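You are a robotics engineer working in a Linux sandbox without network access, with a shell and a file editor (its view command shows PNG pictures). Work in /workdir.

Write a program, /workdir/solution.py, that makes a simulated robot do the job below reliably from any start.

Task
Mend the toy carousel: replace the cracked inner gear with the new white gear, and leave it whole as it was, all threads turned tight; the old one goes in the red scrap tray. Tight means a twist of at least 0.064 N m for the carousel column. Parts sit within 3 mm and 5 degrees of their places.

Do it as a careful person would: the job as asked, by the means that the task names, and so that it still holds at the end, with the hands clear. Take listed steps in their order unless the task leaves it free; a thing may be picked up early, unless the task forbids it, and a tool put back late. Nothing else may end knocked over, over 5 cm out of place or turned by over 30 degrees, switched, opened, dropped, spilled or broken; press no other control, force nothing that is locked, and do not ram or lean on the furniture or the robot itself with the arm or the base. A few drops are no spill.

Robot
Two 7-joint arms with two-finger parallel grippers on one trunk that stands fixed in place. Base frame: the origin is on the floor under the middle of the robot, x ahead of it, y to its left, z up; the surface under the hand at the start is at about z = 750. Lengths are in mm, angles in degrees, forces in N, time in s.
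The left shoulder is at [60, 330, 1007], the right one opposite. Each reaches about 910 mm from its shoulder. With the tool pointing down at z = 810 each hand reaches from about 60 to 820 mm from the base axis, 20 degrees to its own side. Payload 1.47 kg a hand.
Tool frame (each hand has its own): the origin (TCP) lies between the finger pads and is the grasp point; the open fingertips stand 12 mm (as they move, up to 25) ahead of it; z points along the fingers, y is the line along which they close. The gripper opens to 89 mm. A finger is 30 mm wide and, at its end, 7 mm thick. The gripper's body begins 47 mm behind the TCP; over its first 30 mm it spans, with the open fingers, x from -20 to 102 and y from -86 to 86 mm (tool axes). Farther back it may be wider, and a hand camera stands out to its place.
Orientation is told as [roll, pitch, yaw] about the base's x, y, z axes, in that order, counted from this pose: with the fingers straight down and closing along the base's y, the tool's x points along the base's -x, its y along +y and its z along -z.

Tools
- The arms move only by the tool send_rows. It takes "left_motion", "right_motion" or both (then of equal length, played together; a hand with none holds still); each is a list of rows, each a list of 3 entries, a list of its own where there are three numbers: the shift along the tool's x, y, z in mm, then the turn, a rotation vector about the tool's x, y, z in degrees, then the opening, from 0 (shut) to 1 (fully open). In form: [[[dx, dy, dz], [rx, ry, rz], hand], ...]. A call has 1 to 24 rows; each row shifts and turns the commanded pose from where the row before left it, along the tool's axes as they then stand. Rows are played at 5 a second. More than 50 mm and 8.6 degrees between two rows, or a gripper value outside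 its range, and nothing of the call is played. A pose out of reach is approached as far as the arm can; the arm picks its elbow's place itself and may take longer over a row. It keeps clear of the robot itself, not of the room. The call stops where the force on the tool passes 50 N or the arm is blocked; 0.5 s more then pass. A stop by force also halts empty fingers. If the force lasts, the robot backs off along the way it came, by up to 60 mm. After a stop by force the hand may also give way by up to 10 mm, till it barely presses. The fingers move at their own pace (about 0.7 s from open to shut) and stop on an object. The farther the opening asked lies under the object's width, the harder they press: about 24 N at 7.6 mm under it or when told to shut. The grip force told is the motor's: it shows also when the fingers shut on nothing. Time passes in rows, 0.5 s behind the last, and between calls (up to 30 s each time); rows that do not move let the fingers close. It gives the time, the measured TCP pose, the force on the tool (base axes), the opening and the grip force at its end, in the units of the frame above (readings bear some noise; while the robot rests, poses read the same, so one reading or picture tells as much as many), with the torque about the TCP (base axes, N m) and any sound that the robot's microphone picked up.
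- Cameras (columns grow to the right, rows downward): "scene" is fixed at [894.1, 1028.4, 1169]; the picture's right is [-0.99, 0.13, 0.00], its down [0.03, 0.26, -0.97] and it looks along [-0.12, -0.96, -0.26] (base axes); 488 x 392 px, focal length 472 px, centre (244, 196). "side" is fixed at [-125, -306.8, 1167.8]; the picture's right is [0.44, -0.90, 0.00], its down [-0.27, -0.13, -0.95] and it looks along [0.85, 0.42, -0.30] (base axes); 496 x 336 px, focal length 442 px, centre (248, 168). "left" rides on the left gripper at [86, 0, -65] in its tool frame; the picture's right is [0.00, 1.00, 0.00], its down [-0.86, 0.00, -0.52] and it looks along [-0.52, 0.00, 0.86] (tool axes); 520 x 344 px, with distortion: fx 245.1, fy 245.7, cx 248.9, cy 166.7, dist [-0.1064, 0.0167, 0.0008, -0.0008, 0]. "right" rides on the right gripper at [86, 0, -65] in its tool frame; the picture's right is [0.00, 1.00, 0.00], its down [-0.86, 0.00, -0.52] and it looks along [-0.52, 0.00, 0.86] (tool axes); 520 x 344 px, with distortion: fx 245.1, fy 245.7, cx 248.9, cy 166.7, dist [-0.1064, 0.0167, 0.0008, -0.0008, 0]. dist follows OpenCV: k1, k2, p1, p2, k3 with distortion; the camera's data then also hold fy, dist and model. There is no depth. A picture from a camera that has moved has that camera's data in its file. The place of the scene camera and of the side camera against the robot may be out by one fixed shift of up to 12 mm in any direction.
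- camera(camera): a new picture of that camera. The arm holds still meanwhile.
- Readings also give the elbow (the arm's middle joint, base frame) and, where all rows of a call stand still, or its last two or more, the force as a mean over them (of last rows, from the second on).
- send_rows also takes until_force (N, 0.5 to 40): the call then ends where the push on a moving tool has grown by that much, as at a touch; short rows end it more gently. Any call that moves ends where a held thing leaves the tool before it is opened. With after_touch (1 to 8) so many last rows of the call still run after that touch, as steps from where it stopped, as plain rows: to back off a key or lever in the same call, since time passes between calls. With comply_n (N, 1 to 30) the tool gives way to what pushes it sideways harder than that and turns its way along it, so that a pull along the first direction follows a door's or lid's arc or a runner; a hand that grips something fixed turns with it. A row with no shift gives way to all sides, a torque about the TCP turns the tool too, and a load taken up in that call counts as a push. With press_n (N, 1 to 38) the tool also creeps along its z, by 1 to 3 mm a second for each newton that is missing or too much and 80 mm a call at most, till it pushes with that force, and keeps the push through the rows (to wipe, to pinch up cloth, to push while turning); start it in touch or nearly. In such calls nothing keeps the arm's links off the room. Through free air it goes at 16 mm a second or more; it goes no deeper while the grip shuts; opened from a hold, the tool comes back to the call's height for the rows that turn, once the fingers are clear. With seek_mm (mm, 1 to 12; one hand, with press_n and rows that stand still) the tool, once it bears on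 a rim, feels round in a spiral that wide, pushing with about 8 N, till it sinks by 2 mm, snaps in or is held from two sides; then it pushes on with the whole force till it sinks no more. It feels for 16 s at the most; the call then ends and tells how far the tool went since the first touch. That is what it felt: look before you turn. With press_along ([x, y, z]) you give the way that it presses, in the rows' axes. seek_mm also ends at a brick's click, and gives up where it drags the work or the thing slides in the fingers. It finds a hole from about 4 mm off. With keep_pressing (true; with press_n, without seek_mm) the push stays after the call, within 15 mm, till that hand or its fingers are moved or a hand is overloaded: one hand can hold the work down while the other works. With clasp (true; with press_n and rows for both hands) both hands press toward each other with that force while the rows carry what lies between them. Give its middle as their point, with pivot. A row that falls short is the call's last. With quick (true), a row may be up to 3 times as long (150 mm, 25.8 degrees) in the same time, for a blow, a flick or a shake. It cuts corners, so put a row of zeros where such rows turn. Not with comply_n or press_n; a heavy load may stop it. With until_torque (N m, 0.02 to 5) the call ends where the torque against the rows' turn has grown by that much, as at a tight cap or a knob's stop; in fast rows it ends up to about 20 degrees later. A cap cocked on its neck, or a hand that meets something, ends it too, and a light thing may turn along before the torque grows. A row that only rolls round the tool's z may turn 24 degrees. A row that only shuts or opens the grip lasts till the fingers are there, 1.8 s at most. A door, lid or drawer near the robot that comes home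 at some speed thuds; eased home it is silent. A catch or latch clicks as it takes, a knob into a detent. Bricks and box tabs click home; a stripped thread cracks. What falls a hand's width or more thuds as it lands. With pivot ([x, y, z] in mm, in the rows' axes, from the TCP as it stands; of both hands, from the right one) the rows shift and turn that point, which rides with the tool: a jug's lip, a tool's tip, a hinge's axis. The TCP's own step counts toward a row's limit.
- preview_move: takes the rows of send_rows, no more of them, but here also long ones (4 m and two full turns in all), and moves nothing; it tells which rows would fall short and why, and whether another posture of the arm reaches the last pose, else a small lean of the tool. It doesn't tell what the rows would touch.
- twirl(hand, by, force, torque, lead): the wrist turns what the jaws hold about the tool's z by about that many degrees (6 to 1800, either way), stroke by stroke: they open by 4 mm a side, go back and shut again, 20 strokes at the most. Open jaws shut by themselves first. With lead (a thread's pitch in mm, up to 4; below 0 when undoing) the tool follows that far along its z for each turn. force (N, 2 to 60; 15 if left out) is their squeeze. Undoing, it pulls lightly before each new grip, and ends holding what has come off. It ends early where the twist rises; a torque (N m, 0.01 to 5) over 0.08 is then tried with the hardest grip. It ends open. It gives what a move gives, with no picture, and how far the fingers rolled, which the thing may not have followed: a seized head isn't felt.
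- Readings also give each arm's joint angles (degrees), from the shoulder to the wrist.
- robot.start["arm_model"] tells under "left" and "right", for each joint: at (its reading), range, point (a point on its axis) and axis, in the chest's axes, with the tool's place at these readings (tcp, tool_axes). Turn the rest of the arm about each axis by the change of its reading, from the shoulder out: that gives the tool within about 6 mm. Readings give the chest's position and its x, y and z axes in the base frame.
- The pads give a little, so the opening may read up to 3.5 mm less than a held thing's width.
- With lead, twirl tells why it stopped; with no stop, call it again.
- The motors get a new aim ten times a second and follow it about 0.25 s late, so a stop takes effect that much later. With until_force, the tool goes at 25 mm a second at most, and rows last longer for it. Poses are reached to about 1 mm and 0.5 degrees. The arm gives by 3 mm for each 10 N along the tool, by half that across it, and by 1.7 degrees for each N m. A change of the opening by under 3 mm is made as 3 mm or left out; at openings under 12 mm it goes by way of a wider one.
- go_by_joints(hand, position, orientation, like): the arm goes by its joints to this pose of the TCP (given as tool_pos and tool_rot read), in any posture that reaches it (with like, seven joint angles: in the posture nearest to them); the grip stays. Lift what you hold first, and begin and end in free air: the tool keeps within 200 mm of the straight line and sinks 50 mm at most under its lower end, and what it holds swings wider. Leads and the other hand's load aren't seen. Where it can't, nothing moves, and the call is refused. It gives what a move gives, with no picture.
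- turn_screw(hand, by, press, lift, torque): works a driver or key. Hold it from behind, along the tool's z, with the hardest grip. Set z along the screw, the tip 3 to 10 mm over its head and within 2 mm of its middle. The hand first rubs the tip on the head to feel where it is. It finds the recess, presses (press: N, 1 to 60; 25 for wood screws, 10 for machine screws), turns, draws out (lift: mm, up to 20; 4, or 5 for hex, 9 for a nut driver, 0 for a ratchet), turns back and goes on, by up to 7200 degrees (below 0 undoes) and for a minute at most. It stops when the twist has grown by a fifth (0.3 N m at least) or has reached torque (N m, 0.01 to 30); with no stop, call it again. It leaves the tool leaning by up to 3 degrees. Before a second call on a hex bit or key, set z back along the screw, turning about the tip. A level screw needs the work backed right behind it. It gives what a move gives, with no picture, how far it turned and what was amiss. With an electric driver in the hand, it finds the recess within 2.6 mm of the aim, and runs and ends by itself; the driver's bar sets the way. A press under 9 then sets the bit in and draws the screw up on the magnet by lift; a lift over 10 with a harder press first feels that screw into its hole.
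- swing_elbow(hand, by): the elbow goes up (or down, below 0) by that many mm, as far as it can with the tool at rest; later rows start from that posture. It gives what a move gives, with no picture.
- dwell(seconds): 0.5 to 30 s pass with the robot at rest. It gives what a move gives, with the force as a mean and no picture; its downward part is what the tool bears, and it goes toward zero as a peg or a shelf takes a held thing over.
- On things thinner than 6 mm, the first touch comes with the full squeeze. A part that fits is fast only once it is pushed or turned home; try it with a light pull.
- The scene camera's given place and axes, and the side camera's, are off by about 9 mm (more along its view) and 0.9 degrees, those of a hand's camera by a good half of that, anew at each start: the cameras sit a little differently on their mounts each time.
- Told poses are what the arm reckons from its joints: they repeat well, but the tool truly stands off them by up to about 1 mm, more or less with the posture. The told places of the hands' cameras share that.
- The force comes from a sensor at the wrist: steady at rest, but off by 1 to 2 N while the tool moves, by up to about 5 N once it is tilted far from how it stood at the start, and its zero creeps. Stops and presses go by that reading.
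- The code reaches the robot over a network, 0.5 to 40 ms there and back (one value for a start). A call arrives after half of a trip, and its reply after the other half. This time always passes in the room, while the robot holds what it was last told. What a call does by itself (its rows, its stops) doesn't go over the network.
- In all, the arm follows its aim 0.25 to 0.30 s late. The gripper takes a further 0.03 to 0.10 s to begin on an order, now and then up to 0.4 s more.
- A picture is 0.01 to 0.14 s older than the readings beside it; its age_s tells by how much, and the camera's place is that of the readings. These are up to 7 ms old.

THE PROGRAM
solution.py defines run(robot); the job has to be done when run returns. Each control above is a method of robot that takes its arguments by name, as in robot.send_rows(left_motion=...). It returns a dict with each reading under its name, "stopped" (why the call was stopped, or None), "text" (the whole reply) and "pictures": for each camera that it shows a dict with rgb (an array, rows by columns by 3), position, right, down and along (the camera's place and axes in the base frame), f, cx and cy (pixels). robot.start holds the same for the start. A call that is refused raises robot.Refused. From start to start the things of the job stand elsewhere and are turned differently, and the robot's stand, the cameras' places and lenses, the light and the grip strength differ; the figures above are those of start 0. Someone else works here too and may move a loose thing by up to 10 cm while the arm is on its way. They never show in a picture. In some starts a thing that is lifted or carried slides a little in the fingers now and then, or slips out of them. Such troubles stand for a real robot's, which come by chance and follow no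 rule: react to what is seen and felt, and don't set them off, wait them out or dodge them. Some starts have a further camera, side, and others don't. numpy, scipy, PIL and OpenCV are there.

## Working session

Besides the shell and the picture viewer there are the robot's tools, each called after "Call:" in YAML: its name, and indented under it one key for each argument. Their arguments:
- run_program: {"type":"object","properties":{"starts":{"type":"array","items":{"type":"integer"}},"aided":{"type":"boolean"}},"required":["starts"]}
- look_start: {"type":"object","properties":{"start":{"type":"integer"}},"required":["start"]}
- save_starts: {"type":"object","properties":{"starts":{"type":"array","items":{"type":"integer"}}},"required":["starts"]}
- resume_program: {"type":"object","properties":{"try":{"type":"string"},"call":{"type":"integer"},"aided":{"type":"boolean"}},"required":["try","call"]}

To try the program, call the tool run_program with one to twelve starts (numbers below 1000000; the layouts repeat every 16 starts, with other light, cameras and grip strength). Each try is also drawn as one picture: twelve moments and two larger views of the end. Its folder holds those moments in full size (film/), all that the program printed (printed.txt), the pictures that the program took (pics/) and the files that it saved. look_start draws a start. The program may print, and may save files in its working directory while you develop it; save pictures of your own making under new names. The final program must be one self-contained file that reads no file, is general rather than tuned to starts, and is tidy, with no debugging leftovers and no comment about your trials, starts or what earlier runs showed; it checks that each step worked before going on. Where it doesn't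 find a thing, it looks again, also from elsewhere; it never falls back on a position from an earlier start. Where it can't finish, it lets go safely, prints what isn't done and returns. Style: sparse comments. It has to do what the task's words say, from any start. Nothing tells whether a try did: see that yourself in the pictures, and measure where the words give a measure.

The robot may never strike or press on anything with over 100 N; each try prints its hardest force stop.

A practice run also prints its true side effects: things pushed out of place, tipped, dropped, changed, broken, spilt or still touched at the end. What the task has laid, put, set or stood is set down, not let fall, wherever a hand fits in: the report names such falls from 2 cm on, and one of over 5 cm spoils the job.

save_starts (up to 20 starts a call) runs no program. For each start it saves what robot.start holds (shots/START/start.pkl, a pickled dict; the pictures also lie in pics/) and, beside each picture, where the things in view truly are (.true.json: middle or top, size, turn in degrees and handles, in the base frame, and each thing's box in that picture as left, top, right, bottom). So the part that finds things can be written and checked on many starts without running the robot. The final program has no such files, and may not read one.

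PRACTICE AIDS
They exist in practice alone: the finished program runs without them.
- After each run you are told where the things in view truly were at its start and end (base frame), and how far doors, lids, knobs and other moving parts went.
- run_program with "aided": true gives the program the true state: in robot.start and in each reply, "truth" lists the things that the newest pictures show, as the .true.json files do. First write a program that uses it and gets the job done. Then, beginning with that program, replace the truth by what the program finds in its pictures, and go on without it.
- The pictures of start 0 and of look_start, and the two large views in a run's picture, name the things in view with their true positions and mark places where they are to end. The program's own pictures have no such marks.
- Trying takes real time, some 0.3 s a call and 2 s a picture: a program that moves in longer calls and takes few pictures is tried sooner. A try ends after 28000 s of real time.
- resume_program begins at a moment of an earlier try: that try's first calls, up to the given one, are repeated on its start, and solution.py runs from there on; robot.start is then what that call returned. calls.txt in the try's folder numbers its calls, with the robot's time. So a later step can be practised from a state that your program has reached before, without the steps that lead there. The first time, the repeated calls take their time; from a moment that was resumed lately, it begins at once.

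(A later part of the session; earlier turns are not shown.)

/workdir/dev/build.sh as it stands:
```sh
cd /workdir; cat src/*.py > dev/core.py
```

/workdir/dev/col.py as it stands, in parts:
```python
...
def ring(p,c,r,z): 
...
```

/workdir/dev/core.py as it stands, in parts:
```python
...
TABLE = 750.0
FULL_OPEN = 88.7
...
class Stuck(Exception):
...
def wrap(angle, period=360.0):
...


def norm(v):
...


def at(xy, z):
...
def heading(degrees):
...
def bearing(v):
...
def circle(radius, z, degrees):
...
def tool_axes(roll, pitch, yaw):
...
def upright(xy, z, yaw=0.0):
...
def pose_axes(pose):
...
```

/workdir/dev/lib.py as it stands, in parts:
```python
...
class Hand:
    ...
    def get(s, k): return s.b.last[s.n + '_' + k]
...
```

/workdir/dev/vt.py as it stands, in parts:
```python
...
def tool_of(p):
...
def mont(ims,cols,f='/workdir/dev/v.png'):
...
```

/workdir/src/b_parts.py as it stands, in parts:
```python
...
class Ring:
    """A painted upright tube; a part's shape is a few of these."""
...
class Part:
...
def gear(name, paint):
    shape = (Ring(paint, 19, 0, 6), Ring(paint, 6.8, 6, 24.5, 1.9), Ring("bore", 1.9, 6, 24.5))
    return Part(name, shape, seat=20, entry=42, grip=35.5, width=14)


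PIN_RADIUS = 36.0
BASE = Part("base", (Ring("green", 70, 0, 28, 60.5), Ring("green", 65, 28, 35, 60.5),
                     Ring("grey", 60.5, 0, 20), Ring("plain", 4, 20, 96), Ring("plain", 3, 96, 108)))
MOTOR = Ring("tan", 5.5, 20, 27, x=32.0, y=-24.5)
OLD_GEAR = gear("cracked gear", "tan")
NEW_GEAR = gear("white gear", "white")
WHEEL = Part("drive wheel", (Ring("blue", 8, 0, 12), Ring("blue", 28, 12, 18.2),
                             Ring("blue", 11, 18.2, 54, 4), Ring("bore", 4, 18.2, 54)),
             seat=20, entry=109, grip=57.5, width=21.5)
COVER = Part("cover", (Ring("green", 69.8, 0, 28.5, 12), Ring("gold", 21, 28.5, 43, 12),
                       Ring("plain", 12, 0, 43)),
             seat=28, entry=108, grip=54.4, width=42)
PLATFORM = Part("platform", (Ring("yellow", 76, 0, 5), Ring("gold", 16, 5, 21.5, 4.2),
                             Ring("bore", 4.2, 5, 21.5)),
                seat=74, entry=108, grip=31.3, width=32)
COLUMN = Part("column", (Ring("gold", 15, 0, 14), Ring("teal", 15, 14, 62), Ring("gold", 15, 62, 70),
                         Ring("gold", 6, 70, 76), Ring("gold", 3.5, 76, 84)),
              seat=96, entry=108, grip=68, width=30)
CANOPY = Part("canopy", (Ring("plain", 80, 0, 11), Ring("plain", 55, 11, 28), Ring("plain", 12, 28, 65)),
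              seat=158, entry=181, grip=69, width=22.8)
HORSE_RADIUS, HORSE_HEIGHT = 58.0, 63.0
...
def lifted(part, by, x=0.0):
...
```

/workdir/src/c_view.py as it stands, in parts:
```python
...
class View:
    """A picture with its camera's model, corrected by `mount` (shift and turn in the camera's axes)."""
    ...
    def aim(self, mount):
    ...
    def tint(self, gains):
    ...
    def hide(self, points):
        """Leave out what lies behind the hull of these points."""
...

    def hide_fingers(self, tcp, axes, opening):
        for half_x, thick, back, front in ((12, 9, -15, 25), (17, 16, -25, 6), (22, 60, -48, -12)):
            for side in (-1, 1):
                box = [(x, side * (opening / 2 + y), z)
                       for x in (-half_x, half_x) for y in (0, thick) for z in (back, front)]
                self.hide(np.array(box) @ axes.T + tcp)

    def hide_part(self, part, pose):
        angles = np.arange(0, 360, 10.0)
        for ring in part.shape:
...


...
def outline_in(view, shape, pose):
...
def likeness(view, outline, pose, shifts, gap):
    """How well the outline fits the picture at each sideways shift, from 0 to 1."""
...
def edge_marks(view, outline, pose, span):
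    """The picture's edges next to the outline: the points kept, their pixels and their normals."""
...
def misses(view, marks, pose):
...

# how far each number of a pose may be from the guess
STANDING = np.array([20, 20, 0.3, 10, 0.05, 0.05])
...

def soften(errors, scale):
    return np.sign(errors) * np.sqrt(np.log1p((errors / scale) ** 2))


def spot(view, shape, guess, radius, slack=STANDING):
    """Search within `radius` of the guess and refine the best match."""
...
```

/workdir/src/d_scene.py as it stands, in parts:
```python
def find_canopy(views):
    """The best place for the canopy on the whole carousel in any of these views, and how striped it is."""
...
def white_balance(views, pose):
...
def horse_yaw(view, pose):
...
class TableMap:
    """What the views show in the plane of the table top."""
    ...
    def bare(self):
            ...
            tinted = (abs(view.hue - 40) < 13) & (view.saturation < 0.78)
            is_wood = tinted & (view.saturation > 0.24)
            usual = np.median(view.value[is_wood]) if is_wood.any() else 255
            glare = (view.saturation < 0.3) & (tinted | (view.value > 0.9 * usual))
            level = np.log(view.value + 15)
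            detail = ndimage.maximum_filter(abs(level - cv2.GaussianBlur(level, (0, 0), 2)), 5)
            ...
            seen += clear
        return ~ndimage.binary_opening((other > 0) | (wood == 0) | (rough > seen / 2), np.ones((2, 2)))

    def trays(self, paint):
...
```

View /workdir/dev/v.png

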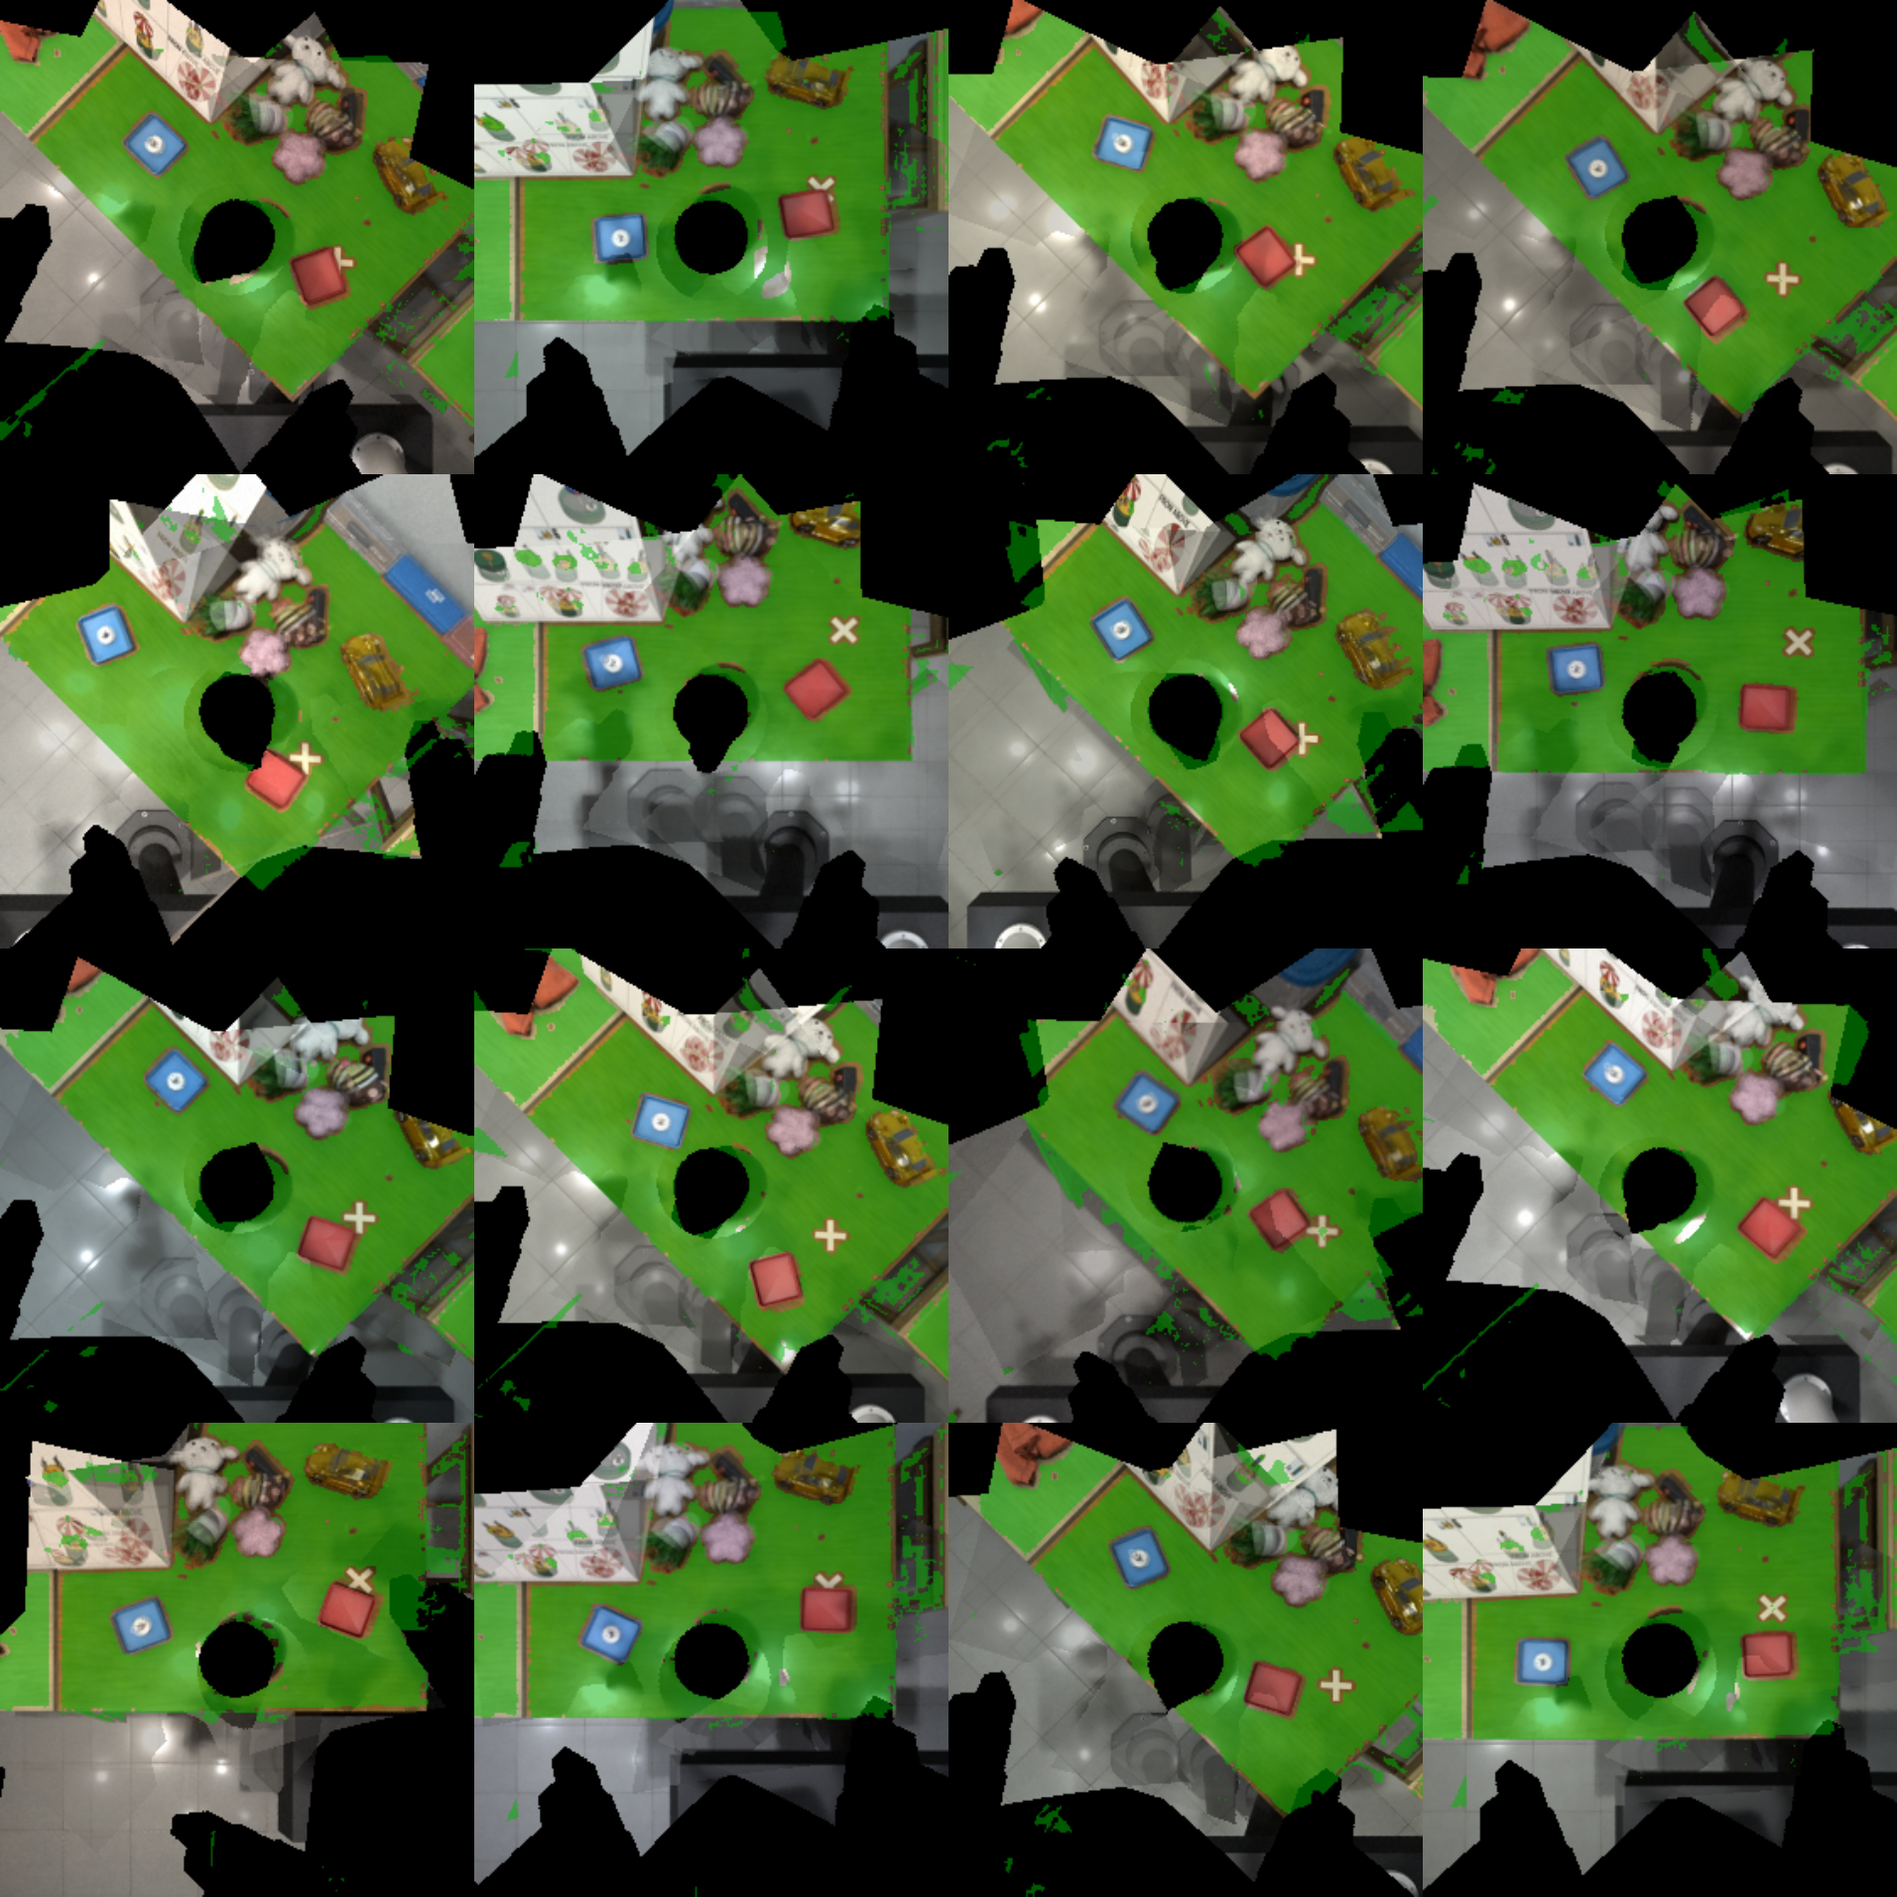

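View /workdir/dev/v2.png

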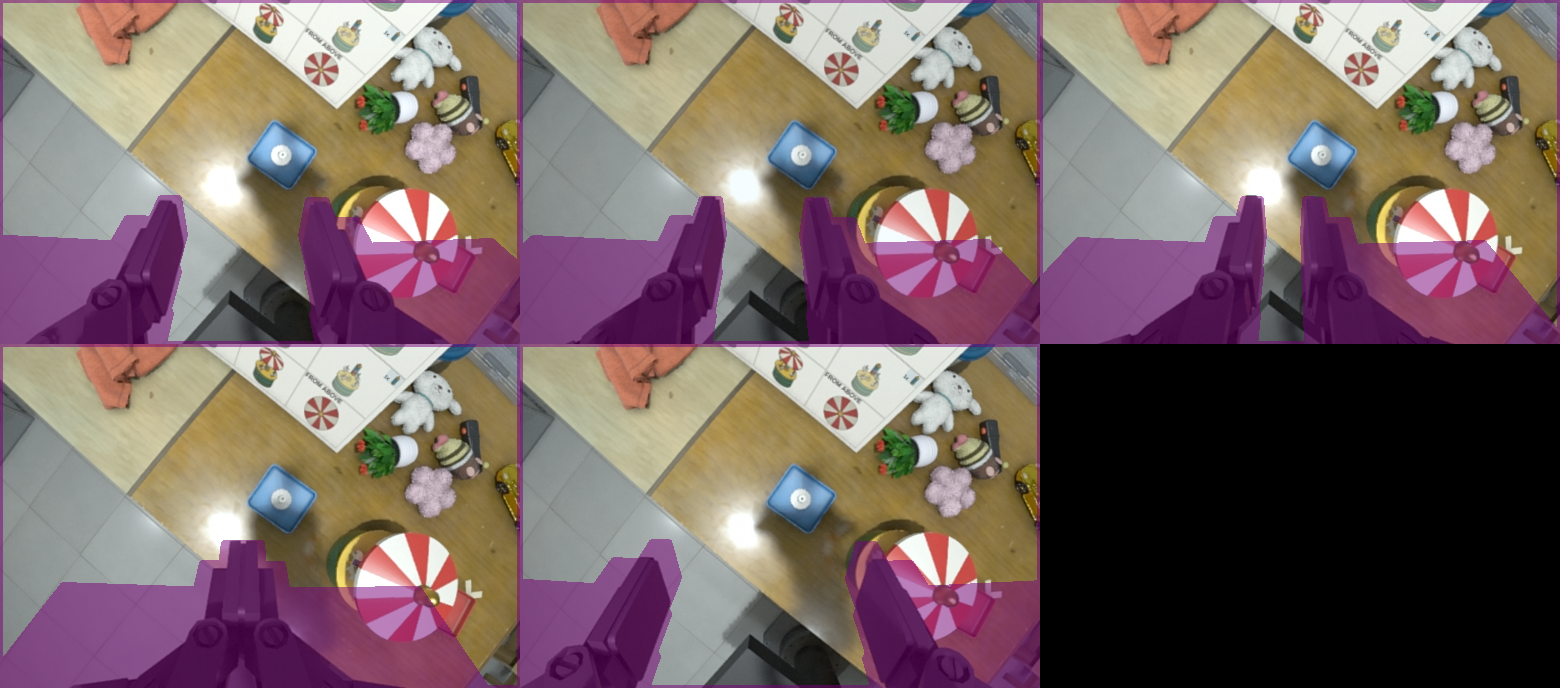

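```bash
cd /workdir; python - <<'EOF'
s=open('src/c_view.py').read()
a=s.index('    def hide_fingers('); b=s.index('    def hide_part(')
s=s[:a]+'''    def hide_fingers(self, tcp, axes, opening):
        # each block has two ends: half its width, its thickness, its place along the tool
        for block in (((12, 9, 25), (12, 9, -15)), ((17, 16, 6), (17, 16, -25)), ((22, 22, -16), (22, 50, -48))):
            for side in (-1, 1):
                corners = [(x, side * (opening / 2 + y), z)
                           for half, thick, z in block for x in (-half, half) for y in (0, thick)]
                self.hide(np.array(corners) @ axes.T + tcp)

'''+s[b:]
a=s.index('# how far each number'); b=s.index('def soften')
s=s[:a]+'''# The ways in which a pose may differ from the guess, one to a row.
STANDING = np.diag([20, 20, 0.3, 0, 0, 0])[:3]
TURNED = np.diag([20, 20, 0.3, 10, 0, 0])[:4]
LOOSE = np.diag([10, 10, 6, 0, 4, 4])[[0, 1, 2, 4, 5]]


def refine(view, shape, guess, slack=STANDING):
    """Fit the shape to the picture's edges; gives the pose and how alike they are then."""
    if shape is CANOPY.shape or MOTOR in shape:
        slack = np.vstack([slack, [0, 0, 0, 10, 0, 0]])
    change, pose = np.zeros(len(slack)), guess
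    for span in (5, 3, 2):
        outline = outline_in(view, shape, pose)
        marks = edge_marks(view, outline, pose, span) if len(outline.points) > 8 else ((),)
        if len(marks[0]) < 10:
            return pose, 0.0
        change = least_squares(lambda c: np.r_[soften(misses(view, marks, guess + c @ slack), span / 4), c],
                               change, x_scale=1 / np.maximum(norm(slack), 1), max_nfev=25).x
        pose = guess + change @ slack
    gap = max(1.2, norm(view.eye - pose[:3]) / 130)
    return pose, likeness(view, outline, pose, np.zeros((1, 2)), gap)[0]


'''+s[b:]
s=s.replace('TURNED = np.diag([20, 20, 0.3, 10, 0, 0])[:4]\n','')
open('src/c_view.py','w').write(s)
s=open('src/b_parts.py').read()
s=s.replace('MOTOR = Ring("tan", 5.5, 20, 27, x=32.0, y=-24.5)','MOTOR = Ring("tan", 5.5, 20, 27, x=29.3, y=-24.3)').replace('grip=35.5, width=14','grip=33.5, width=14').replace('PIN_RADIUS = 36.0','PIN_RADIUS = 35.7')
open('src/b_parts.py','w').write(s)
s=open('src/d_scene.py').read()
s=s.replace('''            is_wood = tinted & (view.saturation > 0.24)
            usual = np.median(view.value[is_wood]) if is_wood.any() else 255
            glare = (view.saturation < 0.3) & (tinted | (view.value > 0.9 * usual))
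''','''            is_wood = tinted & (view.saturation > 0.4)
            usual = np.median(view.value[is_wood]) if is_wood.any() else 255
            is_wood |= tinted & (view.saturation > 0.24) & (view.value > usual)
            glare = (view.saturation < 0.4) & (tinted | (view.value > 0.9 * usual))
''')
s=s.replace('''        return ~ndimage.binary_opening((other > 0) | (wood == 0) | (rough > seen / 2), np.ones((2, 2)))
''','''        taken = ndimage.binary_opening((other > 0) | (wood == 0) | (rough > seen / 2), np.ones((2, 2)))
        patches, _ = ndimage.label(taken)
        return ~taken | (np.bincount(patches.ravel())[patches] < 25)

    def measure(self, known):
        """Work out the room around each cell and where the clutter is, given circles that aren't clutter."""
        bare = self.bare()
        for xy, radius in known:
            bare |= norm(self.cells - xy) < radius
        self.room = ndimage.distance_transform_edt(bare) * self.STEP
        tops, _ = ndimage.label(self.room > 12)
        top = tops == np.bincount(tops[tops > 0]).argmax()
        hull = cv2.convexHull(np.argwhere(top)[:, ::-1].astype(np.int32))
        self.own_top = cv2.fillConvexPoly(np.zeros(top.shape, np.uint8), hull, 1) > 0
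        self.clutter = self.cells[self.own_top & ndimage.binary_opening(~bare, iterations=4)]
''')
open('src/d_scene.py','w').write(s)
EOF
cat > src/e_arm.py <<'EOF'
# ---------------------------------------------------------------- an arm

class Mishap(Exception):
    """A step went wrong in a way that a new attempt can mend."""


class Arm:
    """One arm. Its tool is set by a yaw and a tilt; a tilt points the fingers toward the camera's side."""
    STRETCH = 643.0
    TWIST = 110.0

    def __init__(self, robot, name, readings):
        self.robot, self.name, self.readings = robot, name, readings
        self.side = 1 if name == "left" else -1
        self.shoulder = np.add(readings["chest position"], robot.start["arm_model"][name]["point"][0])
        self.mount, self.gains = np.zeros(6), np.ones(3)
        self.asked = self.opening
        self.sync()

    def read(self, what):
        return np.array(self.readings[f"{self.name}_{what}"], float)

    @property
    def tcp(self):
        return self.read("tool_pos")

    @property
    def axes(self):
        return tool_axes(*self.read("tool_rot"))

    @property
    def opening(self):
        return float(self.read("grip_width"))

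    def call(self, control, **arguments):
        reply = getattr(self.robot, control)(**arguments)
        self.readings.update(reply)
        return reply

    def sync(self):
        """Take the measured pose as the one from which the next rows start."""
        self.aim, self.aim_axes = self.tcp, self.axes
        _, self.tilt, yaw = self.read("tool_rot")
        wound = self.outward(self.aim) + self.side * self.read("joint angles")[6]
        self.yaw = wound + wrap(yaw - wound)

    def outward(self, xy):
        """The yaw that has the camera away from the shoulder and the wrist in the middle of its range."""
        return bearing(xy[..., :2] - self.shoulder[:2]) + 180

    def radius(self, xy):
        return norm(xy[..., :2] - self.shoulder[:2])

    def spare(self, tcp, yaw, tilt):
        """How much farther the arm could stretch at this pose."""
        fingers = tool_axes(0, tilt, yaw)[:, 2]
        flange = tcp - 247 * fingers - self.shoulder
        along = flange @ fingers
        return self.STRETCH - np.hypot(along, np.sqrt(norm(flange) ** 2 - along ** 2) - 76)

    def nearest(self, tcp, yaw, tilt):
        """This place, drawn toward the shoulder until it is within reach."""
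        inward = at(heading(self.outward(tcp)), 0)
        for _ in range(8):
            tcp = tcp + inward * max(0, -self.spare(tcp, yaw, tilt))
        return tcp

    def send(self, rows, **options):
        rows = [[list(map(float, shift)), list(map(float, turn)), float(np.clip(self.asked / FULL_OPEN, 0, 1))]
                for shift, turn in rows]
        for first in range(0, len(rows), 24):
            reply = self.call("send_rows", **{f"{self.name}_motion": rows[first:first + 24]}, **options)
            if reply["stopped"]:
                break
        return reply["stopped"]

    def move(self, tcp, yaw=None, tilt=None, step=40, **options):
        """Go in a straight line; gives the reason if it was stopped."""
        yaw = self.yaw if yaw is None else yaw
        tilt = self.tilt if tilt is None else tilt
        count = int(max(1, np.ceil(norm(tcp - self.aim) / step), np.ceil(np.hypot(yaw - self.yaw, tilt - self.tilt) / 7.5)))
        rows, place, axes = [], self.aim, self.aim_axes
        for share in np.arange(1, count + 1) / count:
            next_place = self.aim + share * (tcp - self.aim)
            next_axes = tool_axes(0, self.tilt + share * (tilt - self.tilt), self.yaw + share * (yaw - self.yaw))
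            rows.append(((next_place - place) @ axes, Rotation.from_matrix(axes.T @ next_axes).as_rotvec(degrees=True)))
            place, axes = next_place, next_axes
        stopped = self.send(rows, **options)
        if stopped or norm(self.tcp - tcp) > 4:
            self.sync()
            self.tilt = tilt if abs(self.tilt - tilt) < 1.5 else self.tilt
        else:
            drift = Rotation.from_matrix(axes.T @ self.axes).as_rotvec()
            self.aim, self.aim_axes = tcp + 0.3 * (self.tcp - tcp), axes @ Rotation.from_rotvec(0.3 * drift).as_matrix()
            self.yaw, self.tilt = yaw, tilt
        return stopped

    def roll(self, by, rate=22, **options):
        """Turn about the fingers' own axis, counterclockwise as seen from above."""
        count = int(np.ceil(abs(by) / rate))
        stopped = self.send([((0, 0, 0), (0, 0, -by / count))] * count, **options)
        if stopped or options:
            self.sync()
            self.tilt = 0.0
        else:
            self.aim_axes = self.aim_axes @ Rotation.from_euler("z", -by, degrees=True).as_matrix()
            self.yaw += by
        return stopped

    def rest(self, rows=1, **options):
        return self.send([((0, 0, 0), (0, 0, 0))] * rows, **options)

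    def grip(self, opening):
        self.asked = opening
        self.rest()

    def look(self):
        self.rest()
        picture = self.call("camera", camera=self.name)["pictures"][self.name]
        view = View(picture, self.mount, self.gains)
        view.hide_fingers(self.tcp, self.axes, self.opening)
        return view


def hand_hull(opening):
    """Points on the outside of the hand, in the tool's axes."""
    side = opening / 2
    points = [(x, sign * y, z) for sign in (-1, 1)
              for half, y, z in ((15, side + 8, 24), (15, side + 14, 0), (20, side + 22, -20), (22, side + 45, -47),
                                 (40, 60, -75), (40, 30, -75)) for x in (-half, 0, half)]
    points += [(x, y, -47) for x in (65, 102) for y in (-25, 0, 25)]
    return np.vstack([points] + [circle(48, z, np.arange(0, 360, 30.0)) for z in (-100, -130, -165, -200)]
                     + [circle(55, -247, np.arange(0, 360, 30.0)) - (76, 0, 0)])


EOF
cat > src/f_job.py <<'EOF'
# ---------------------------------------------------------------- the job

TRAY = Part("scrap tray", (Ring("red", 72, 0, 18),))
DISH = Part("spares dish", (Ring("blue", 72, 0, 18),))
OUTER_PARTS = (CANOPY, COLUMN, PLATFORM, COVER, WHEEL)
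GEARS = (OLD_GEAR, NEW_GEAR)
# the room that the hand needs around a small part
ELBOW_ROOM = {COLUMN: 55, WHEEL: 40, NEW_GEAR: 45, OLD_GEAR: 45, BASE: 82}


@dataclass
class Load:
    """A held part: its foot and axes in the tool's axes, and the tilt at which it is upright."""
    part: Part
    foot: np.ndarray
    axes: np.ndarray
    tilt: float


class Job:
    def __init__(self, robot):
        readings = dict(robot.start)
        self.arms = [Arm(robot, name, readings) for name in ("left", "right")]
        self.start_views = [View(picture) for picture in robot.start["pictures"].values()]
        self.arm = self.main = self.arms[0]
        self.table = TABLE
        self.pose = {}
        self.built = [BASE, OLD_GEAR, WHEEL, COVER, PLATFORM, COLUMN, CANOPY]
        self.load = None
        self.map = None
        self.blocked = []

    # ------------------------------------------------------------ moving about

    def stow(self, arm):
        place = at(arm.shoulder[:2] + 300 * heading(30 * arm.side), 1120)
        arm.move(arm.nearest(at(arm.aim, max(arm.aim[2], 1040)), arm.yaw, arm.tilt))
        arm.asked = FULL_OPEN
        arm.move(place, arm.outward(place), 0)

    def use(self, arm):
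        if arm is not self.arm:
            self.stow(self.arm)
            self.arm = arm

    def obstacles(self, but=None):
        """Middle, radius and top of all that is known to stand on the table."""
        held = self.load.part if self.load else None
        things = [(pose[:2], ring.outer, pose[2] + ring.high) for part, pose in self.pose.items()
                  if part not in (but, held) for ring in part.shape]
        if PLATFORM in self.pose and PLATFORM not in (but, held):
            things.append((self.pose[PLATFORM][:2], HORSE_RADIUS + 8, self.pose[PLATFORM][2] + HORSE_HEIGHT))
        return things

    def clearance(self, tcp, yaw, tilt, part):
        hull = hand_hull(part.width + 20) @ tool_axes(0, tilt, yaw).T + tcp
        return min(np.maximum(norm(hull[:, :2] - xy) - radius, hull[:, 2] - top).min()
                   for xy, radius, top in self.obstacles(but=part))

    def cruise_height(self, start, end):
        """The lowest height for the TCP at which hand and load pass over everything on the way."""
        way = np.linspace(start[:2], end[:2], 30)
        things = self.obstacles()
        if self.map is not None:
            things += [(xy, 0, self.table + 100) for xy in self.map.clutter[::5]]
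        xy, radius, top = (np.array(column) for column in zip(*things))
        gap = norm(xy[:, None] - way).min(1) - radius
        hang, wide = (self.load.part.grip + 8, self.load.part.radius + 12) if self.load else (34, 0)
        return max(top[gap < wide].max(initial=self.table + 10) + hang, top[gap < 70].max(initial=0) + 34,
                   top[gap < 130].max(initial=0) - 20)

    def go(self, tcp, yaw=None, tilt=None, step=40):
        stopped = self.arm.move(tcp, yaw, tilt, step)
        self.check_load()
        if stopped or norm(self.arm.tcp - tcp) > 12:
            raise Mishap(f"the hand did not get where it was sent ({stopped or 'out of reach'})")

    def travel(self, tcp, yaw, tilt):
        """Up, across and down to this pose, or as near to it as the arm reaches."""
        arm = self.arm
        tcp = arm.nearest(tcp, yaw, tilt)
        height = max(self.cruise_height(arm.aim, tcp), tcp[2])
        if height > arm.aim[2] + 1:
            self.go(arm.nearest(at(arm.aim, height), arm.yaw, arm.tilt))
        if abs(yaw - arm.yaw) > 70 and abs(arm.tilt) < 1 and not self.load:
            arm.roll(np.clip(yaw - arm.outward(tcp), -Arm.TWIST, Arm.TWIST) + arm.outward(arm.aim) - arm.yaw + 0.01)
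        self.go(arm.nearest(at(tcp, height), yaw, tilt), yaw, tilt, 30 if self.load else 45)
        if height > tcp[2] + 1:
            self.go(tcp, step=25)

    def lower(self, z, step=3):
        """Down until something is touched; tells whether it was."""
        stopped = self.arm.move(at(self.arm.aim, z), step=step, until_force=3)
        self.check_load()
        return bool(stopped)

    def settle(self, point, goal, tilt):
        """Bring this point of the tool over the goal, by the measured pose."""
        arm = self.arm
        for _ in range(3):
            if norm((arm.tcp + arm.axes @ point)[:2] - goal[:2]) < 0.35:
                break
            yaw = arm.yaw
            arm.sync()
            self.go(at(goal[:2] - (tool_axes(0, tilt, yaw) @ point)[:2], arm.tcp[2]), yaw, tilt)

    # ------------------------------------------------------------ getting to know the place

    def overlook(self, xy, z=1150):
        """Look straight down on a place from high up."""
        arm = self.arm
        place = at(arm.shoulder[:2] - heading(arm.outward(xy)) * np.clip(arm.radius(xy) - 40, 380, 640), z)
        if self.pose:
            self.travel(place, arm.outward(place), 31)
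        else:
            self.go(place, arm.outward(place), 31)
        return self.look()

    def look(self):
        view = self.arm.look()
        if self.load:
            self.check_load()
        return view

    def sweep(self, xy):
        arm = self.arm
        radius = np.clip(arm.radius(xy), 460, 640)
        for turn in np.degrees(250 / radius) * np.array([0, -1, 1]):
            yield self.overlook(arm.shoulder[:2] - radius * heading(arm.outward(xy) + turn))

    def find_carousel(self):
        guess, strength = find_canopy(self.start_views)
        for arm in self.arms:
            self.stow(arm)
        places = [guess] * int(strength > 0.2) + [np.array([550.0, y]) for y in (150, 500, -200, -500)]
        for place in places:
            self.use(min(self.arms, key=lambda arm: arm.radius(place)))
            view = self.overlook(place)
            pose, score = spot(view, CANOPY.shape, upright(find_canopy([view])[0], TABLE + CANOPY.seat), 24, LOOSE)
            if score > 0.5:
                self.pose[CANOPY] = upright(pose, TABLE + CANOPY.seat, pose[3])
                self.main = min(self.arms, key=lambda arm: arm.radius(pose))
                return
        raise Stuck("the carousel was not found")

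    def calibrate(self, arm):
        """Look at the canopy from all sides to learn how this hand's camera sits; gives the views."""
        self.use(arm)
        for _ in range(3):
            xy, views, poses = self.pose[CANOPY][:2], [], []
            for view in self.calibration_views(xy):
                pose, score = spot(view, CANOPY.shape, self.pose[CANOPY], 120 if not views else 24, LOOSE)
                views.append(view)
                poses.append(pose if score > 0.5 else None)
                if score > 0.5:
                    self.pose[CANOPY] = upright(pose, self.pose[CANOPY][2], pose[3])
            good = [(view, pose) for view, pose in zip(views, poses) if pose is not None]
            if len(good) < 5 or poses[-1] is None:
                pose, score = spot(self.overlook(xy), CANOPY.shape, self.pose[CANOPY], 200)
                if score > 0.5:
                    self.pose[CANOPY] = pose
                continue
            mount, pose, error = calibrate(*zip(*good))
            if error < 0.6:
                arm.mount, arm.gains = mount, white_balance([view for view, _ in good], pose)
                for view in views:
                    view.aim(arm.mount).tint(arm.gains)
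                return views, pose
        raise Stuck("the hand camera could not be calibrated")

    def calibration_views(self, xy):
        arm = self.arm
        yield from self.sweep(xy)
        for twist, tilt, z in ((-100, 0, 1020), (0, 30, 1030), (100, 0, 1020), (0, 0, 1012)):
            xy = self.pose[CANOPY][:2]
            yaw = arm.outward(xy) + twist
            self.travel(at(xy, z), yaw, tilt)
            yield self.look()

    def survey(self):
        self.find_carousel()
        views, pose = self.calibrate(self.main)
        self.table = pose[2] - CANOPY.seat
        for part in self.built:
            self.pose[part] = upright(pose, self.table + part.seat, pose[3])
        for view in views:
            view.hide(np.vstack([circle(r, self.table + z, np.arange(0, 360, 10.0))
                                 for r, z in ((73, 0), (83, 75), (83, 172), (14, 225))]) + at(pose, 0))
        self.map = TableMap(views, pose[:2])
        for tray, paint in ((TRAY, "red"), (DISH, "blue")):
            self.find_tray(tray, paint, views)
        self.pose[NEW_GEAR] = upright(self.pose[DISH], self.table + 4)
        self.map.measure([(self.pose[part][:2], 85) for part in (BASE, TRAY, DISH)])
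        helper = min(self.arms, key=lambda arm: arm.radius(self.pose[DISH]))
        self.fetcher = self.main
        if helper is not self.main and self.main.radius(self.pose[DISH]) > 800:
            self.calibrate(helper)
            self.fetcher = helper
            self.use(self.main)

    def find_tray(self, tray, paint, views):
        centre = self.pose[BASE][:2]
        for place in (None, *(centre + 300 * heading(self.arm.outward(centre) + turn) for turn in (90, 180, 270, 0))):
            if place is not None:
                views = [self.overlook(place)]
            found = TableMap(views, centre).trays(paint)
            if found:
                self.pose[tray] = upright(found[0], self.table)
                return
        raise Stuck(f"the {tray.name} was not found")

    # ------------------------------------------------------------ finding parts

    def guide(self):
        """The topmost part that is centred on the spindle."""
        return [part for part in self.built if part not in GEARS][-1]

    def shape_of(self, part):
        if part is BASE:
            return BASE.shape + (MOTOR,)
        if part in self.built and part in (COLUMN, WHEEL):
            under = PLATFORM if part is COLUMN else BASE
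            return part.shape + lifted(under, under.seat - part.seat)
        return part.shape

    def see(self, view, part, radius):
        """Find the part in this view near its last known place, and note where it is."""
        if part in GEARS and part in self.built:
            if not self.see(view, BASE, radius):
                return False
            pose, score = spot(view, part.shape, self.pose[part], 2)
            if score > 0.3 and norm(pose[:2] - self.pose[part][:2]) < 2.5:
                self.pose[part] = pose
            return True
        shape = BASE.shape if part is BASE else self.shape_of(part)
        pose, score = spot(view, shape, self.pose[part], radius)
        if score < 0.4:
            return False
        if part is BASE:
            pose = self.with_base_yaw(view, pose)
        if part is PLATFORM or part is COLUMN and part in self.built:
            platform = upright(pose, pose[2] - (0 if part is PLATFORM else COLUMN.seat - PLATFORM.seat))
            yaw, plain = horse_yaw(view, platform)
            if plain > 0.05:
                self.pose[PLATFORM][3] += wrap(yaw - self.pose[PLATFORM][3], 90)
                pose[3] = self.pose[part][3]
        self.note(part, pose)
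        return True

    def with_base_yaw(self, view, pose):
        """The base's yaw is the bearing of the gear's pin; the motor's pinion beside it shows it."""
        shape = (MOTOR,) + (lifted(OLD_GEAR, OLD_GEAR.seat, PIN_RADIUS) if OLD_GEAR in self.built else ())
        scores = []
        for yaw in np.arange(0, 360, 2.5):
            turned = upright(pose, pose[2], yaw)
            scores.append(likeness(view, outline_in(view, shape, turned), turned, np.zeros((1, 2)), 2.0)[0])
        if max(scores) < 0.3:
            return pose
        return refine(view, BASE.shape + shape, upright(pose, pose[2], 2.5 * np.argmax(scores)))[0]

    def note(self, part, pose):
        self.pose[part] = pose
        if part in self.built:
            for other in self.built:
                self.pose[other][:2] = pose[:2]
                if other in GEARS:
                    self.pose[other][:2] += PIN_RADIUS * heading(self.pose[BASE][3])

    def search(self, part):
        """Look for a part that is not where it was, from high up and then from the sides."""
        target = self.guide() if part in self.built else part
        last = self.pose[target].copy()
        for count, view in enumerate(self.sweep(last[:2])):
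            for other, pose in self.pose.items():
                if other not in (target, TRAY, DISH) and not (target in self.built and other in self.built):
                    view.hide_part(other, pose)
            for z in [last[2]] + [self.table] * (target not in self.built and last[2] > self.table + 2):
                self.pose[target] = upright(last, z, last[3])
                if self.see(view, target, 300 if count else 170):
                    return
        self.pose[target] = last
        raise Stuck(f"the {part.name} was not found")

    def stance(self, part):
        """The TCP, yaw and tilt for gripping the part where it stands."""
        arm, pose = self.arm, self.pose[part]
        outward = arm.outward(pose)
        built_in = part in self.built
        if part is PLATFORM:
            turns = [wrap(pose[3] + 45 + k - outward) for k in range(0, 360, 90)]
        elif part in GEARS and built_in:
            turns = [wrap(self.pose[BASE][3] + k - outward) for k in (0, 180)]
        else:
            turns = [0, -20, 20, -45, 45, -90, 90]
        rise = part.entry - part.seat + 8 if built_in else 30
        options = []
        for tilt in range(0, 61 if not built_in else 26 if part is CANOPY else 1, 5):
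            for turn in turns:
                tcp = grip_point(part, pose, outward + turn, tilt)
                if abs(turn) <= Arm.TWIST and arm.spare(tcp + (0, 0, rise), outward + turn, tilt) > 0:
                    tight = max(0, 14 - self.clearance(tcp, outward + turn, tilt, part))
                    options.append((100 * (tilt > 0) + tilt + abs(turn) / 10 + 12 * tight, tcp, outward + turn, tilt))
        if not options:
            raise Stuck(f"the {part.name} is out of reach")
        return min(options, key=lambda option: option[0])[1:]

    def hover(self, part):
        """Bring the open hand over the part, wherever it now is, and measure it."""
        for _ in range(5):
            tcp, yaw, tilt = self.stance(part)
            self.arm.asked = part.width + 20
            self.travel(tcp + (0, 0, 50), yaw, tilt)
            if not self.see(self.look(), part, 24):
                self.search(part)
                continue
            again, yaw_again, tilt_again = self.stance(part)
            if norm(again - tcp) < 10 and abs(yaw_again - yaw) < 6 and tilt_again == tilt:
                return again, yaw_again, tilt
        raise Mishap(f"the {part.name} could not be approached")

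    # ------------------------------------------------------------ gripping and setting down

    def holds(self, part):
        return abs(self.arm.opening - part.width) < 3.5 and self.arm.read("finger_force") > 4

    def load_pose(self):
        arm, load = self.arm, self.load
        turns = Rotation.from_matrix(arm.axes @ load.axes).as_euler("zxy", degrees=True)
        return np.r_[arm.tcp + arm.axes @ load.foot, turns]

    def check_load(self):
        if self.load and not self.holds(self.load.part):
            part, pose = self.load.part, self.load_pose()
            self.load = None
            self.pose[part] = upright(pose, self.table, pose[3])
            raise Mishap(f"the {part.name} slipped out of the fingers")

    def grasp(self, part):
        arm = self.arm
        tcp, yaw, tilt = self.hover(part)
        self.go(arm.nearest(at(tcp, arm.aim[2]), yaw, tilt), yaw, tilt)
        if arm.move(tcp, step=5, until_force=4) and arm.tcp[2] > tcp[2] + 2:
            raise Mishap(f"the fingers met something on their way to the {part.name}")
        before = self.pose[part].copy()
        if not self.see(self.look(), part, 8) or norm(self.pose[part][:2] - before[:2]) > 6:
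            raise Mishap(f"the {part.name} is no longer between the fingers")
        self.settle(np.zeros(3), grip_point(part, self.pose[part], yaw, tilt), tilt)
        arm.grip(part.width - 12)
        if not self.holds(part):
            raise Mishap(f"the fingers did not close on the {part.name}")
        self.take_up(part, tilt)

    def take_up(self, part, tilt):
        arm, pose = self.arm, self.pose[part]
        foot = (pose[:3] - arm.tcp) @ arm.axes * (1, 0, 1)
        self.load = Load(part, foot, arm.axes.T @ pose_axes(pose), tilt)

    def carry(self, foot, yaw):
        self.travel(foot - tool_axes(0, self.load.tilt, yaw) @ self.load.foot, yaw, self.load.tilt)

    def release(self):
        part, pose = self.load.part, self.load_pose()
        self.load = None
        self.pose[part] = upright(pose, pose[2], pose[3])
        self.arm.grip(part.width + 18)

    def withdraw(self, by=50):
        arm = self.arm
        self.go(arm.aim + (0, 0, min(by, 25)))
        self.go(arm.nearest(arm.aim + (0, 0, by - 25), arm.yaw, arm.tilt))

    def choose_spot(self, part):
        """A free place for this part that leaves room for those still to come."""
        waiting = [part] + [p for p in self.built if p in OUTER_PARTS and p is not part]
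        waiting += [NEW_GEAR] * (part is not NEW_GEAR and NEW_GEAR not in self.built)
        cells, room, own = (a[::2, ::2].reshape((-1,) + a.shape[2:]) for a in (self.map.cells, self.map.room, self.map.own_top))
        radius = self.main.radius(cells)
        usable = (room > 30) & (radius > 280) & (radius < 700)
        cells, room, own = cells[usable], room[usable], own[usable]
        taken = [(pose[:2], ELBOW_ROOM.get(other, other.radius)) for other, pose in self.pose.items()
                 if other is not part and (other is BASE or other not in self.built)] + self.blocked
        gaps = np.min([norm(cells - xy) - size for xy, size in taken], axis=0)
        cost = 0.04 * norm(cells - self.pose[BASE][:2]) + 12 * ~own
        random, plans = np.random.default_rng(0), []
        for _ in range(150):
            left, spots, worth = gaps, {}, 0.0
            for other in sorted(waiting, key=lambda p: -p.radius + random.normal(0, 25)):
                size = ELBOW_ROOM.get(other, other.radius)
                margin = np.minimum(left - size, room - max(other.radius, 40))
                value = np.minimum(margin, 45) + 4 * np.minimum(margin, 10) - cost
                if other is NEW_GEAR:
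                    value = value - np.maximum(self.fetcher.radius(cells) - 740, 0)
                pull = (cells @ random.normal(0, 0.06, 2)) + random.normal(0, 0.08) * norm(cells - self.pose[BASE][:2])
                best = (value + pull).argmax()
                spots[other], worth = (cells[best], margin[best]), worth + value[best]
                left = np.minimum(left, norm(cells - cells[best]) - size)
            plans.append((worth, spots))
        xy, margin = max(plans, key=lambda plan: plan[0])[1][part]
        if margin < -10:
            raise Stuck(f"there is no room to set the {part.name} down")
        return xy

    def clear_yaw(self, foot, turns):
        """Of these turns from outward, the yaw at which the loaded hand has most room at this place."""
        def flaw(turn):
            yaw = self.arm.outward(foot) + turn
            tcp = foot - tool_axes(0, self.load.tilt, yaw) @ self.load.foot
            return (abs(turn) / 10 + max(0, 14 - self.clearance(tcp, yaw, self.load.tilt, self.load.part))
                    + 10 * max(0, -self.arm.spare(tcp + (0, 0, 30), yaw, self.load.tilt)))
        return self.arm.outward(foot) + min(turns, key=flaw)

    def set_down(self):
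        """Stand the load on a free place of the table."""
        part = self.load.part
        for _ in range(3):
            foot = at(self.choose_spot(part), self.table)
            self.carry(foot + (0, 0, 22), self.clear_yaw(foot, (0, -20, 20, -45, 45, -90, 90)))
            if self.touch_down(self.table) and abs(self.load_pose()[2] - self.table) < 8:
                self.release()
                self.pose[part][2] = self.table
                self.withdraw()
                if not self.see(self.look(), part, 24):
                    raise Mishap(f"the {part.name} does not stand where it was set down")
                return
            self.blocked.append((foot[:2], 0.6 * part.radius))
            self.withdraw()
        raise Stuck(f"the {part.name} could not be set down")

    def touch_down(self, level):
        """Lower the load until it rests; tells whether it does."""
        for _ in range(2):
            touched = self.lower(self.arm.tcp[2] - (self.load_pose()[2] - level) - 6)
            if not touched or self.load_pose()[2] < level + 2:
                break
        return touched

    # ------------------------------------------------------------ taking apart

    def lift_off(self, part):
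        self.grasp(part)
        if part in self.built:
            if part is COLUMN:
                self.unscrew()
            arm = self.arm
            self.go(arm.aim + (0, 0, self.table + part.entry + 8 - self.load_pose()[2]), step=12)
            self.built.remove(part)
        else:
            self.go(self.arm.aim + (0, 0, 25), step=12)

    def remove(self, part):
        if part in self.built:
            self.lift_off(part)
            self.set_down()
        else:
            self.hover(part)

    def scrap(self, part):
        self.lift_off(part)
        arm = self.arm
        for _ in range(4):
            tray = self.pose[TRAY][:2]
            foot = at(tray, self.table + 4)
            yaw = arm.outward(foot)
            tcp = foot + (0, 0, part.grip)
            tilt = next((t for t in range(0, 50, 5) if arm.spare(tcp + (0, 0, 50), yaw, t) > 0), 50)
            self.travel(tcp + (0, 0, 90), yaw, tilt)
            if not self.see_tray(self.look()):
                self.find_tray(TRAY, "red", [self.overlook(tray)])
            if norm(self.pose[TRAY][:2] - tray) > 12:
                continue
            self.go(at(self.pose[TRAY], self.table + 30) - tool_axes(0, tilt, yaw) @ self.load.foot, step=25)
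            touched = self.touch_down(self.table + 4)
            if touched and self.load_pose()[2] < self.table + 10 + part.radius * np.sin(np.radians(tilt)):
                self.release()
                self.pose[part][2] = self.table + 4
                self.withdraw(90)
                view = self.look()
                if self.see_tray(view) and self.see(view, part, 24) and norm(self.pose[part][:2] - self.pose[TRAY][:2]) < 40:
                    return
                raise Mishap("the cracked gear is not in the tray")
            self.withdraw()
        raise Mishap("the cracked gear could not be set in the tray")

    def see_tray(self, view):
        found = [xy for xy in TableMap([view], self.pose[TRAY][:2], 220).trays("red")]
        if found:
            self.pose[TRAY] = upright(found[0], self.table)
        return bool(found)

    # ------------------------------------------------------------ the thread

    def regrip(self, turn):
        """Let go of the column, turn the hand to this twist and grip it again on its axis."""
        arm = self.arm
        self.release()
        arm.roll(arm.outward(arm.aim) + turn - arm.yaw + 0.01)
        if not self.see(self.look(), COLUMN, 8):
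            raise Mishap("the column is no longer between the fingers")
        self.settle(np.zeros(3), self.pose[COLUMN], 0)
        arm.grip(COLUMN.width - 12)
        if not self.holds(COLUMN):
            raise Mishap("the fingers did not close on the column")
        self.take_up(COLUMN, 0)

    def unscrew(self):
        arm = self.arm
        for stroke in range(9):
            if stroke:
                self.regrip(-Arm.TWIST)
            arm.roll(arm.outward(arm.aim) + Arm.TWIST - arm.yaw)
        self.regrip(0)

    def tighten(self):
        pass

    # ------------------------------------------------------------ putting together

    def fetch(self, part):
        """Take a loose part with the fingers straight down, first bringing it nearer if need be."""
        for _ in range(3):
            self.use(self.fetcher if part is NEW_GEAR and self.main.radius(self.pose[part]) > 800 else self.main)
            self.lift_off(part)
            if self.arm is self.main and self.load.tilt == 0:
                return
            self.set_down()
        raise Mishap(f"the {part.name} could not be brought within reach")

    def fit(self, part):
        self.fetch(part)

    def insist(self, step, part):
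        for _ in range(6):
            try:
                return step(part)
            except Mishap as mishap:
                problem = mishap
                print(f"{mishap}; trying again")
                self.back_off()
        raise Stuck(problem)

    def back_off(self):
        self.arm.sync()
        if self.load:
            self.withdraw()
            self.set_down()
        else:
            self.arm.grip(max(self.arm.asked, self.arm.opening + 18))
            self.withdraw()

    def mend(self):
        self.survey()
        for part in OUTER_PARTS:
            self.insist(self.remove, part)
        self.insist(self.scrap, OLD_GEAR)
        for part in (NEW_GEAR,) + OUTER_PARTS[::-1]:
            self.insist(self.fit, part)
        self.stow(self.arm)


def grip_point(part, pose, yaw, tilt):
    """The TCP that has the pads on the part's axis, their lowest corner as low as when upright."""
    angle = np.radians(tilt)
    pads = pose[:3] + (0, 0, part.grip - 24 + 12 * np.cos(angle) + 15 * np.sin(angle))
    return pads - 12 * tool_axes(0, tilt, yaw)[:, 2]


def run(robot):
    job = Job(robot)
    try:
        job.mend()
    except (Stuck, Mishap) as problem:
        print(f"Not finished: {problem}")
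EOF
sh dev/build.sh
cat > dev/t6.py <<'EOF'
from vt import *
import pickle,types
D=pickle.load(open('dev/cal.pkl','rb')); ims=[]
for s,(d,K,G,pose) in D.items():
    st=pickle.load(open(f'shots/{s}/start.pkl','rb')); j=Job(types.SimpleNamespace(start=st))
    fs=[f for f in sorted(glob.glob(f'runs/{d}_start{s}/pics/*.png')) if '/000_' not in f][:7]
    vs=[]
    for f in fs:
        p=geo.load(f); v=View(p,K,G); v.hide_fingers(*tool_of(p),88.7); vs.append(v)
    j.find_carousel=lambda:None; j.main=j.arm=min(j.arms,key=lambda a:a.radius(pose)); j.calibrate=lambda a:(vs,pose); j.use=lambda a:None
    j.survey(); t=time.time(); m=j.map
    seen=[m.seen(v,v.rgb,750) for v in vs[4:]]
    im=sum(a*c[...,None] for a,c in seen)/(sum(c for a,c in seen)+1e-3)[...,None]
    im[m.room>0]=im[m.room>0]*.6+[0,50,0]; im=im.astype(np.uint8).copy()
    ij=lambda xy:tuple(np.round((xy[:2]-m.cells[0,0])/4).astype(int)[::-1])
    for c in m.clutter[::3]: im[ij(c)[::-1]]=(255,0,0)
    o=[]
    for part in OUTER_PARTS+(NEW_GEAR,):
        if part is NEW_GEAR: j.arm=j.fetcher
        tcp,yaw,tilt=j.stance(part); o.append((tilt,round(j.clearance(tcp,yaw,tilt,part))))
        if part in j.built: j.built.remove(part)
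        xy=j.choose_spot(part); j.pose[part]=upright(xy,750)
        cv2.circle(im,ij(xy),int(part.radius/4),(255,255,255),1)
    print(s,j.main.name,j.fetcher.name,o,round(time.time()-t,1))
    ims.append(cv2.resize(im[::-1,::-1],None,fx=1.7,fy=1.7))
mont(ims,4)
EOF
python dev/t6.py
```

```text
0 left left [(0, 26), (0, 3), (0, 13), (0, 20), (0, 18), (10, -4)] 0.7
1 left left [(0, 26), (0, 3), (0, 13), (0, 20), (0, 18), (0, -4)] 1.1Traceback (most recent call last):
  File "/workdir/dev/t6.py", line 22, in <module>
    xy=j.choose_spot(part); j.pose[part]=upright(xy,750)
  File "/workdir/dev/core.py", line 1072, in choose_spot
    raise Stuck(f"there is no room to set the {part.name} down")
core.Stuck: there is no room to set the cover down
```

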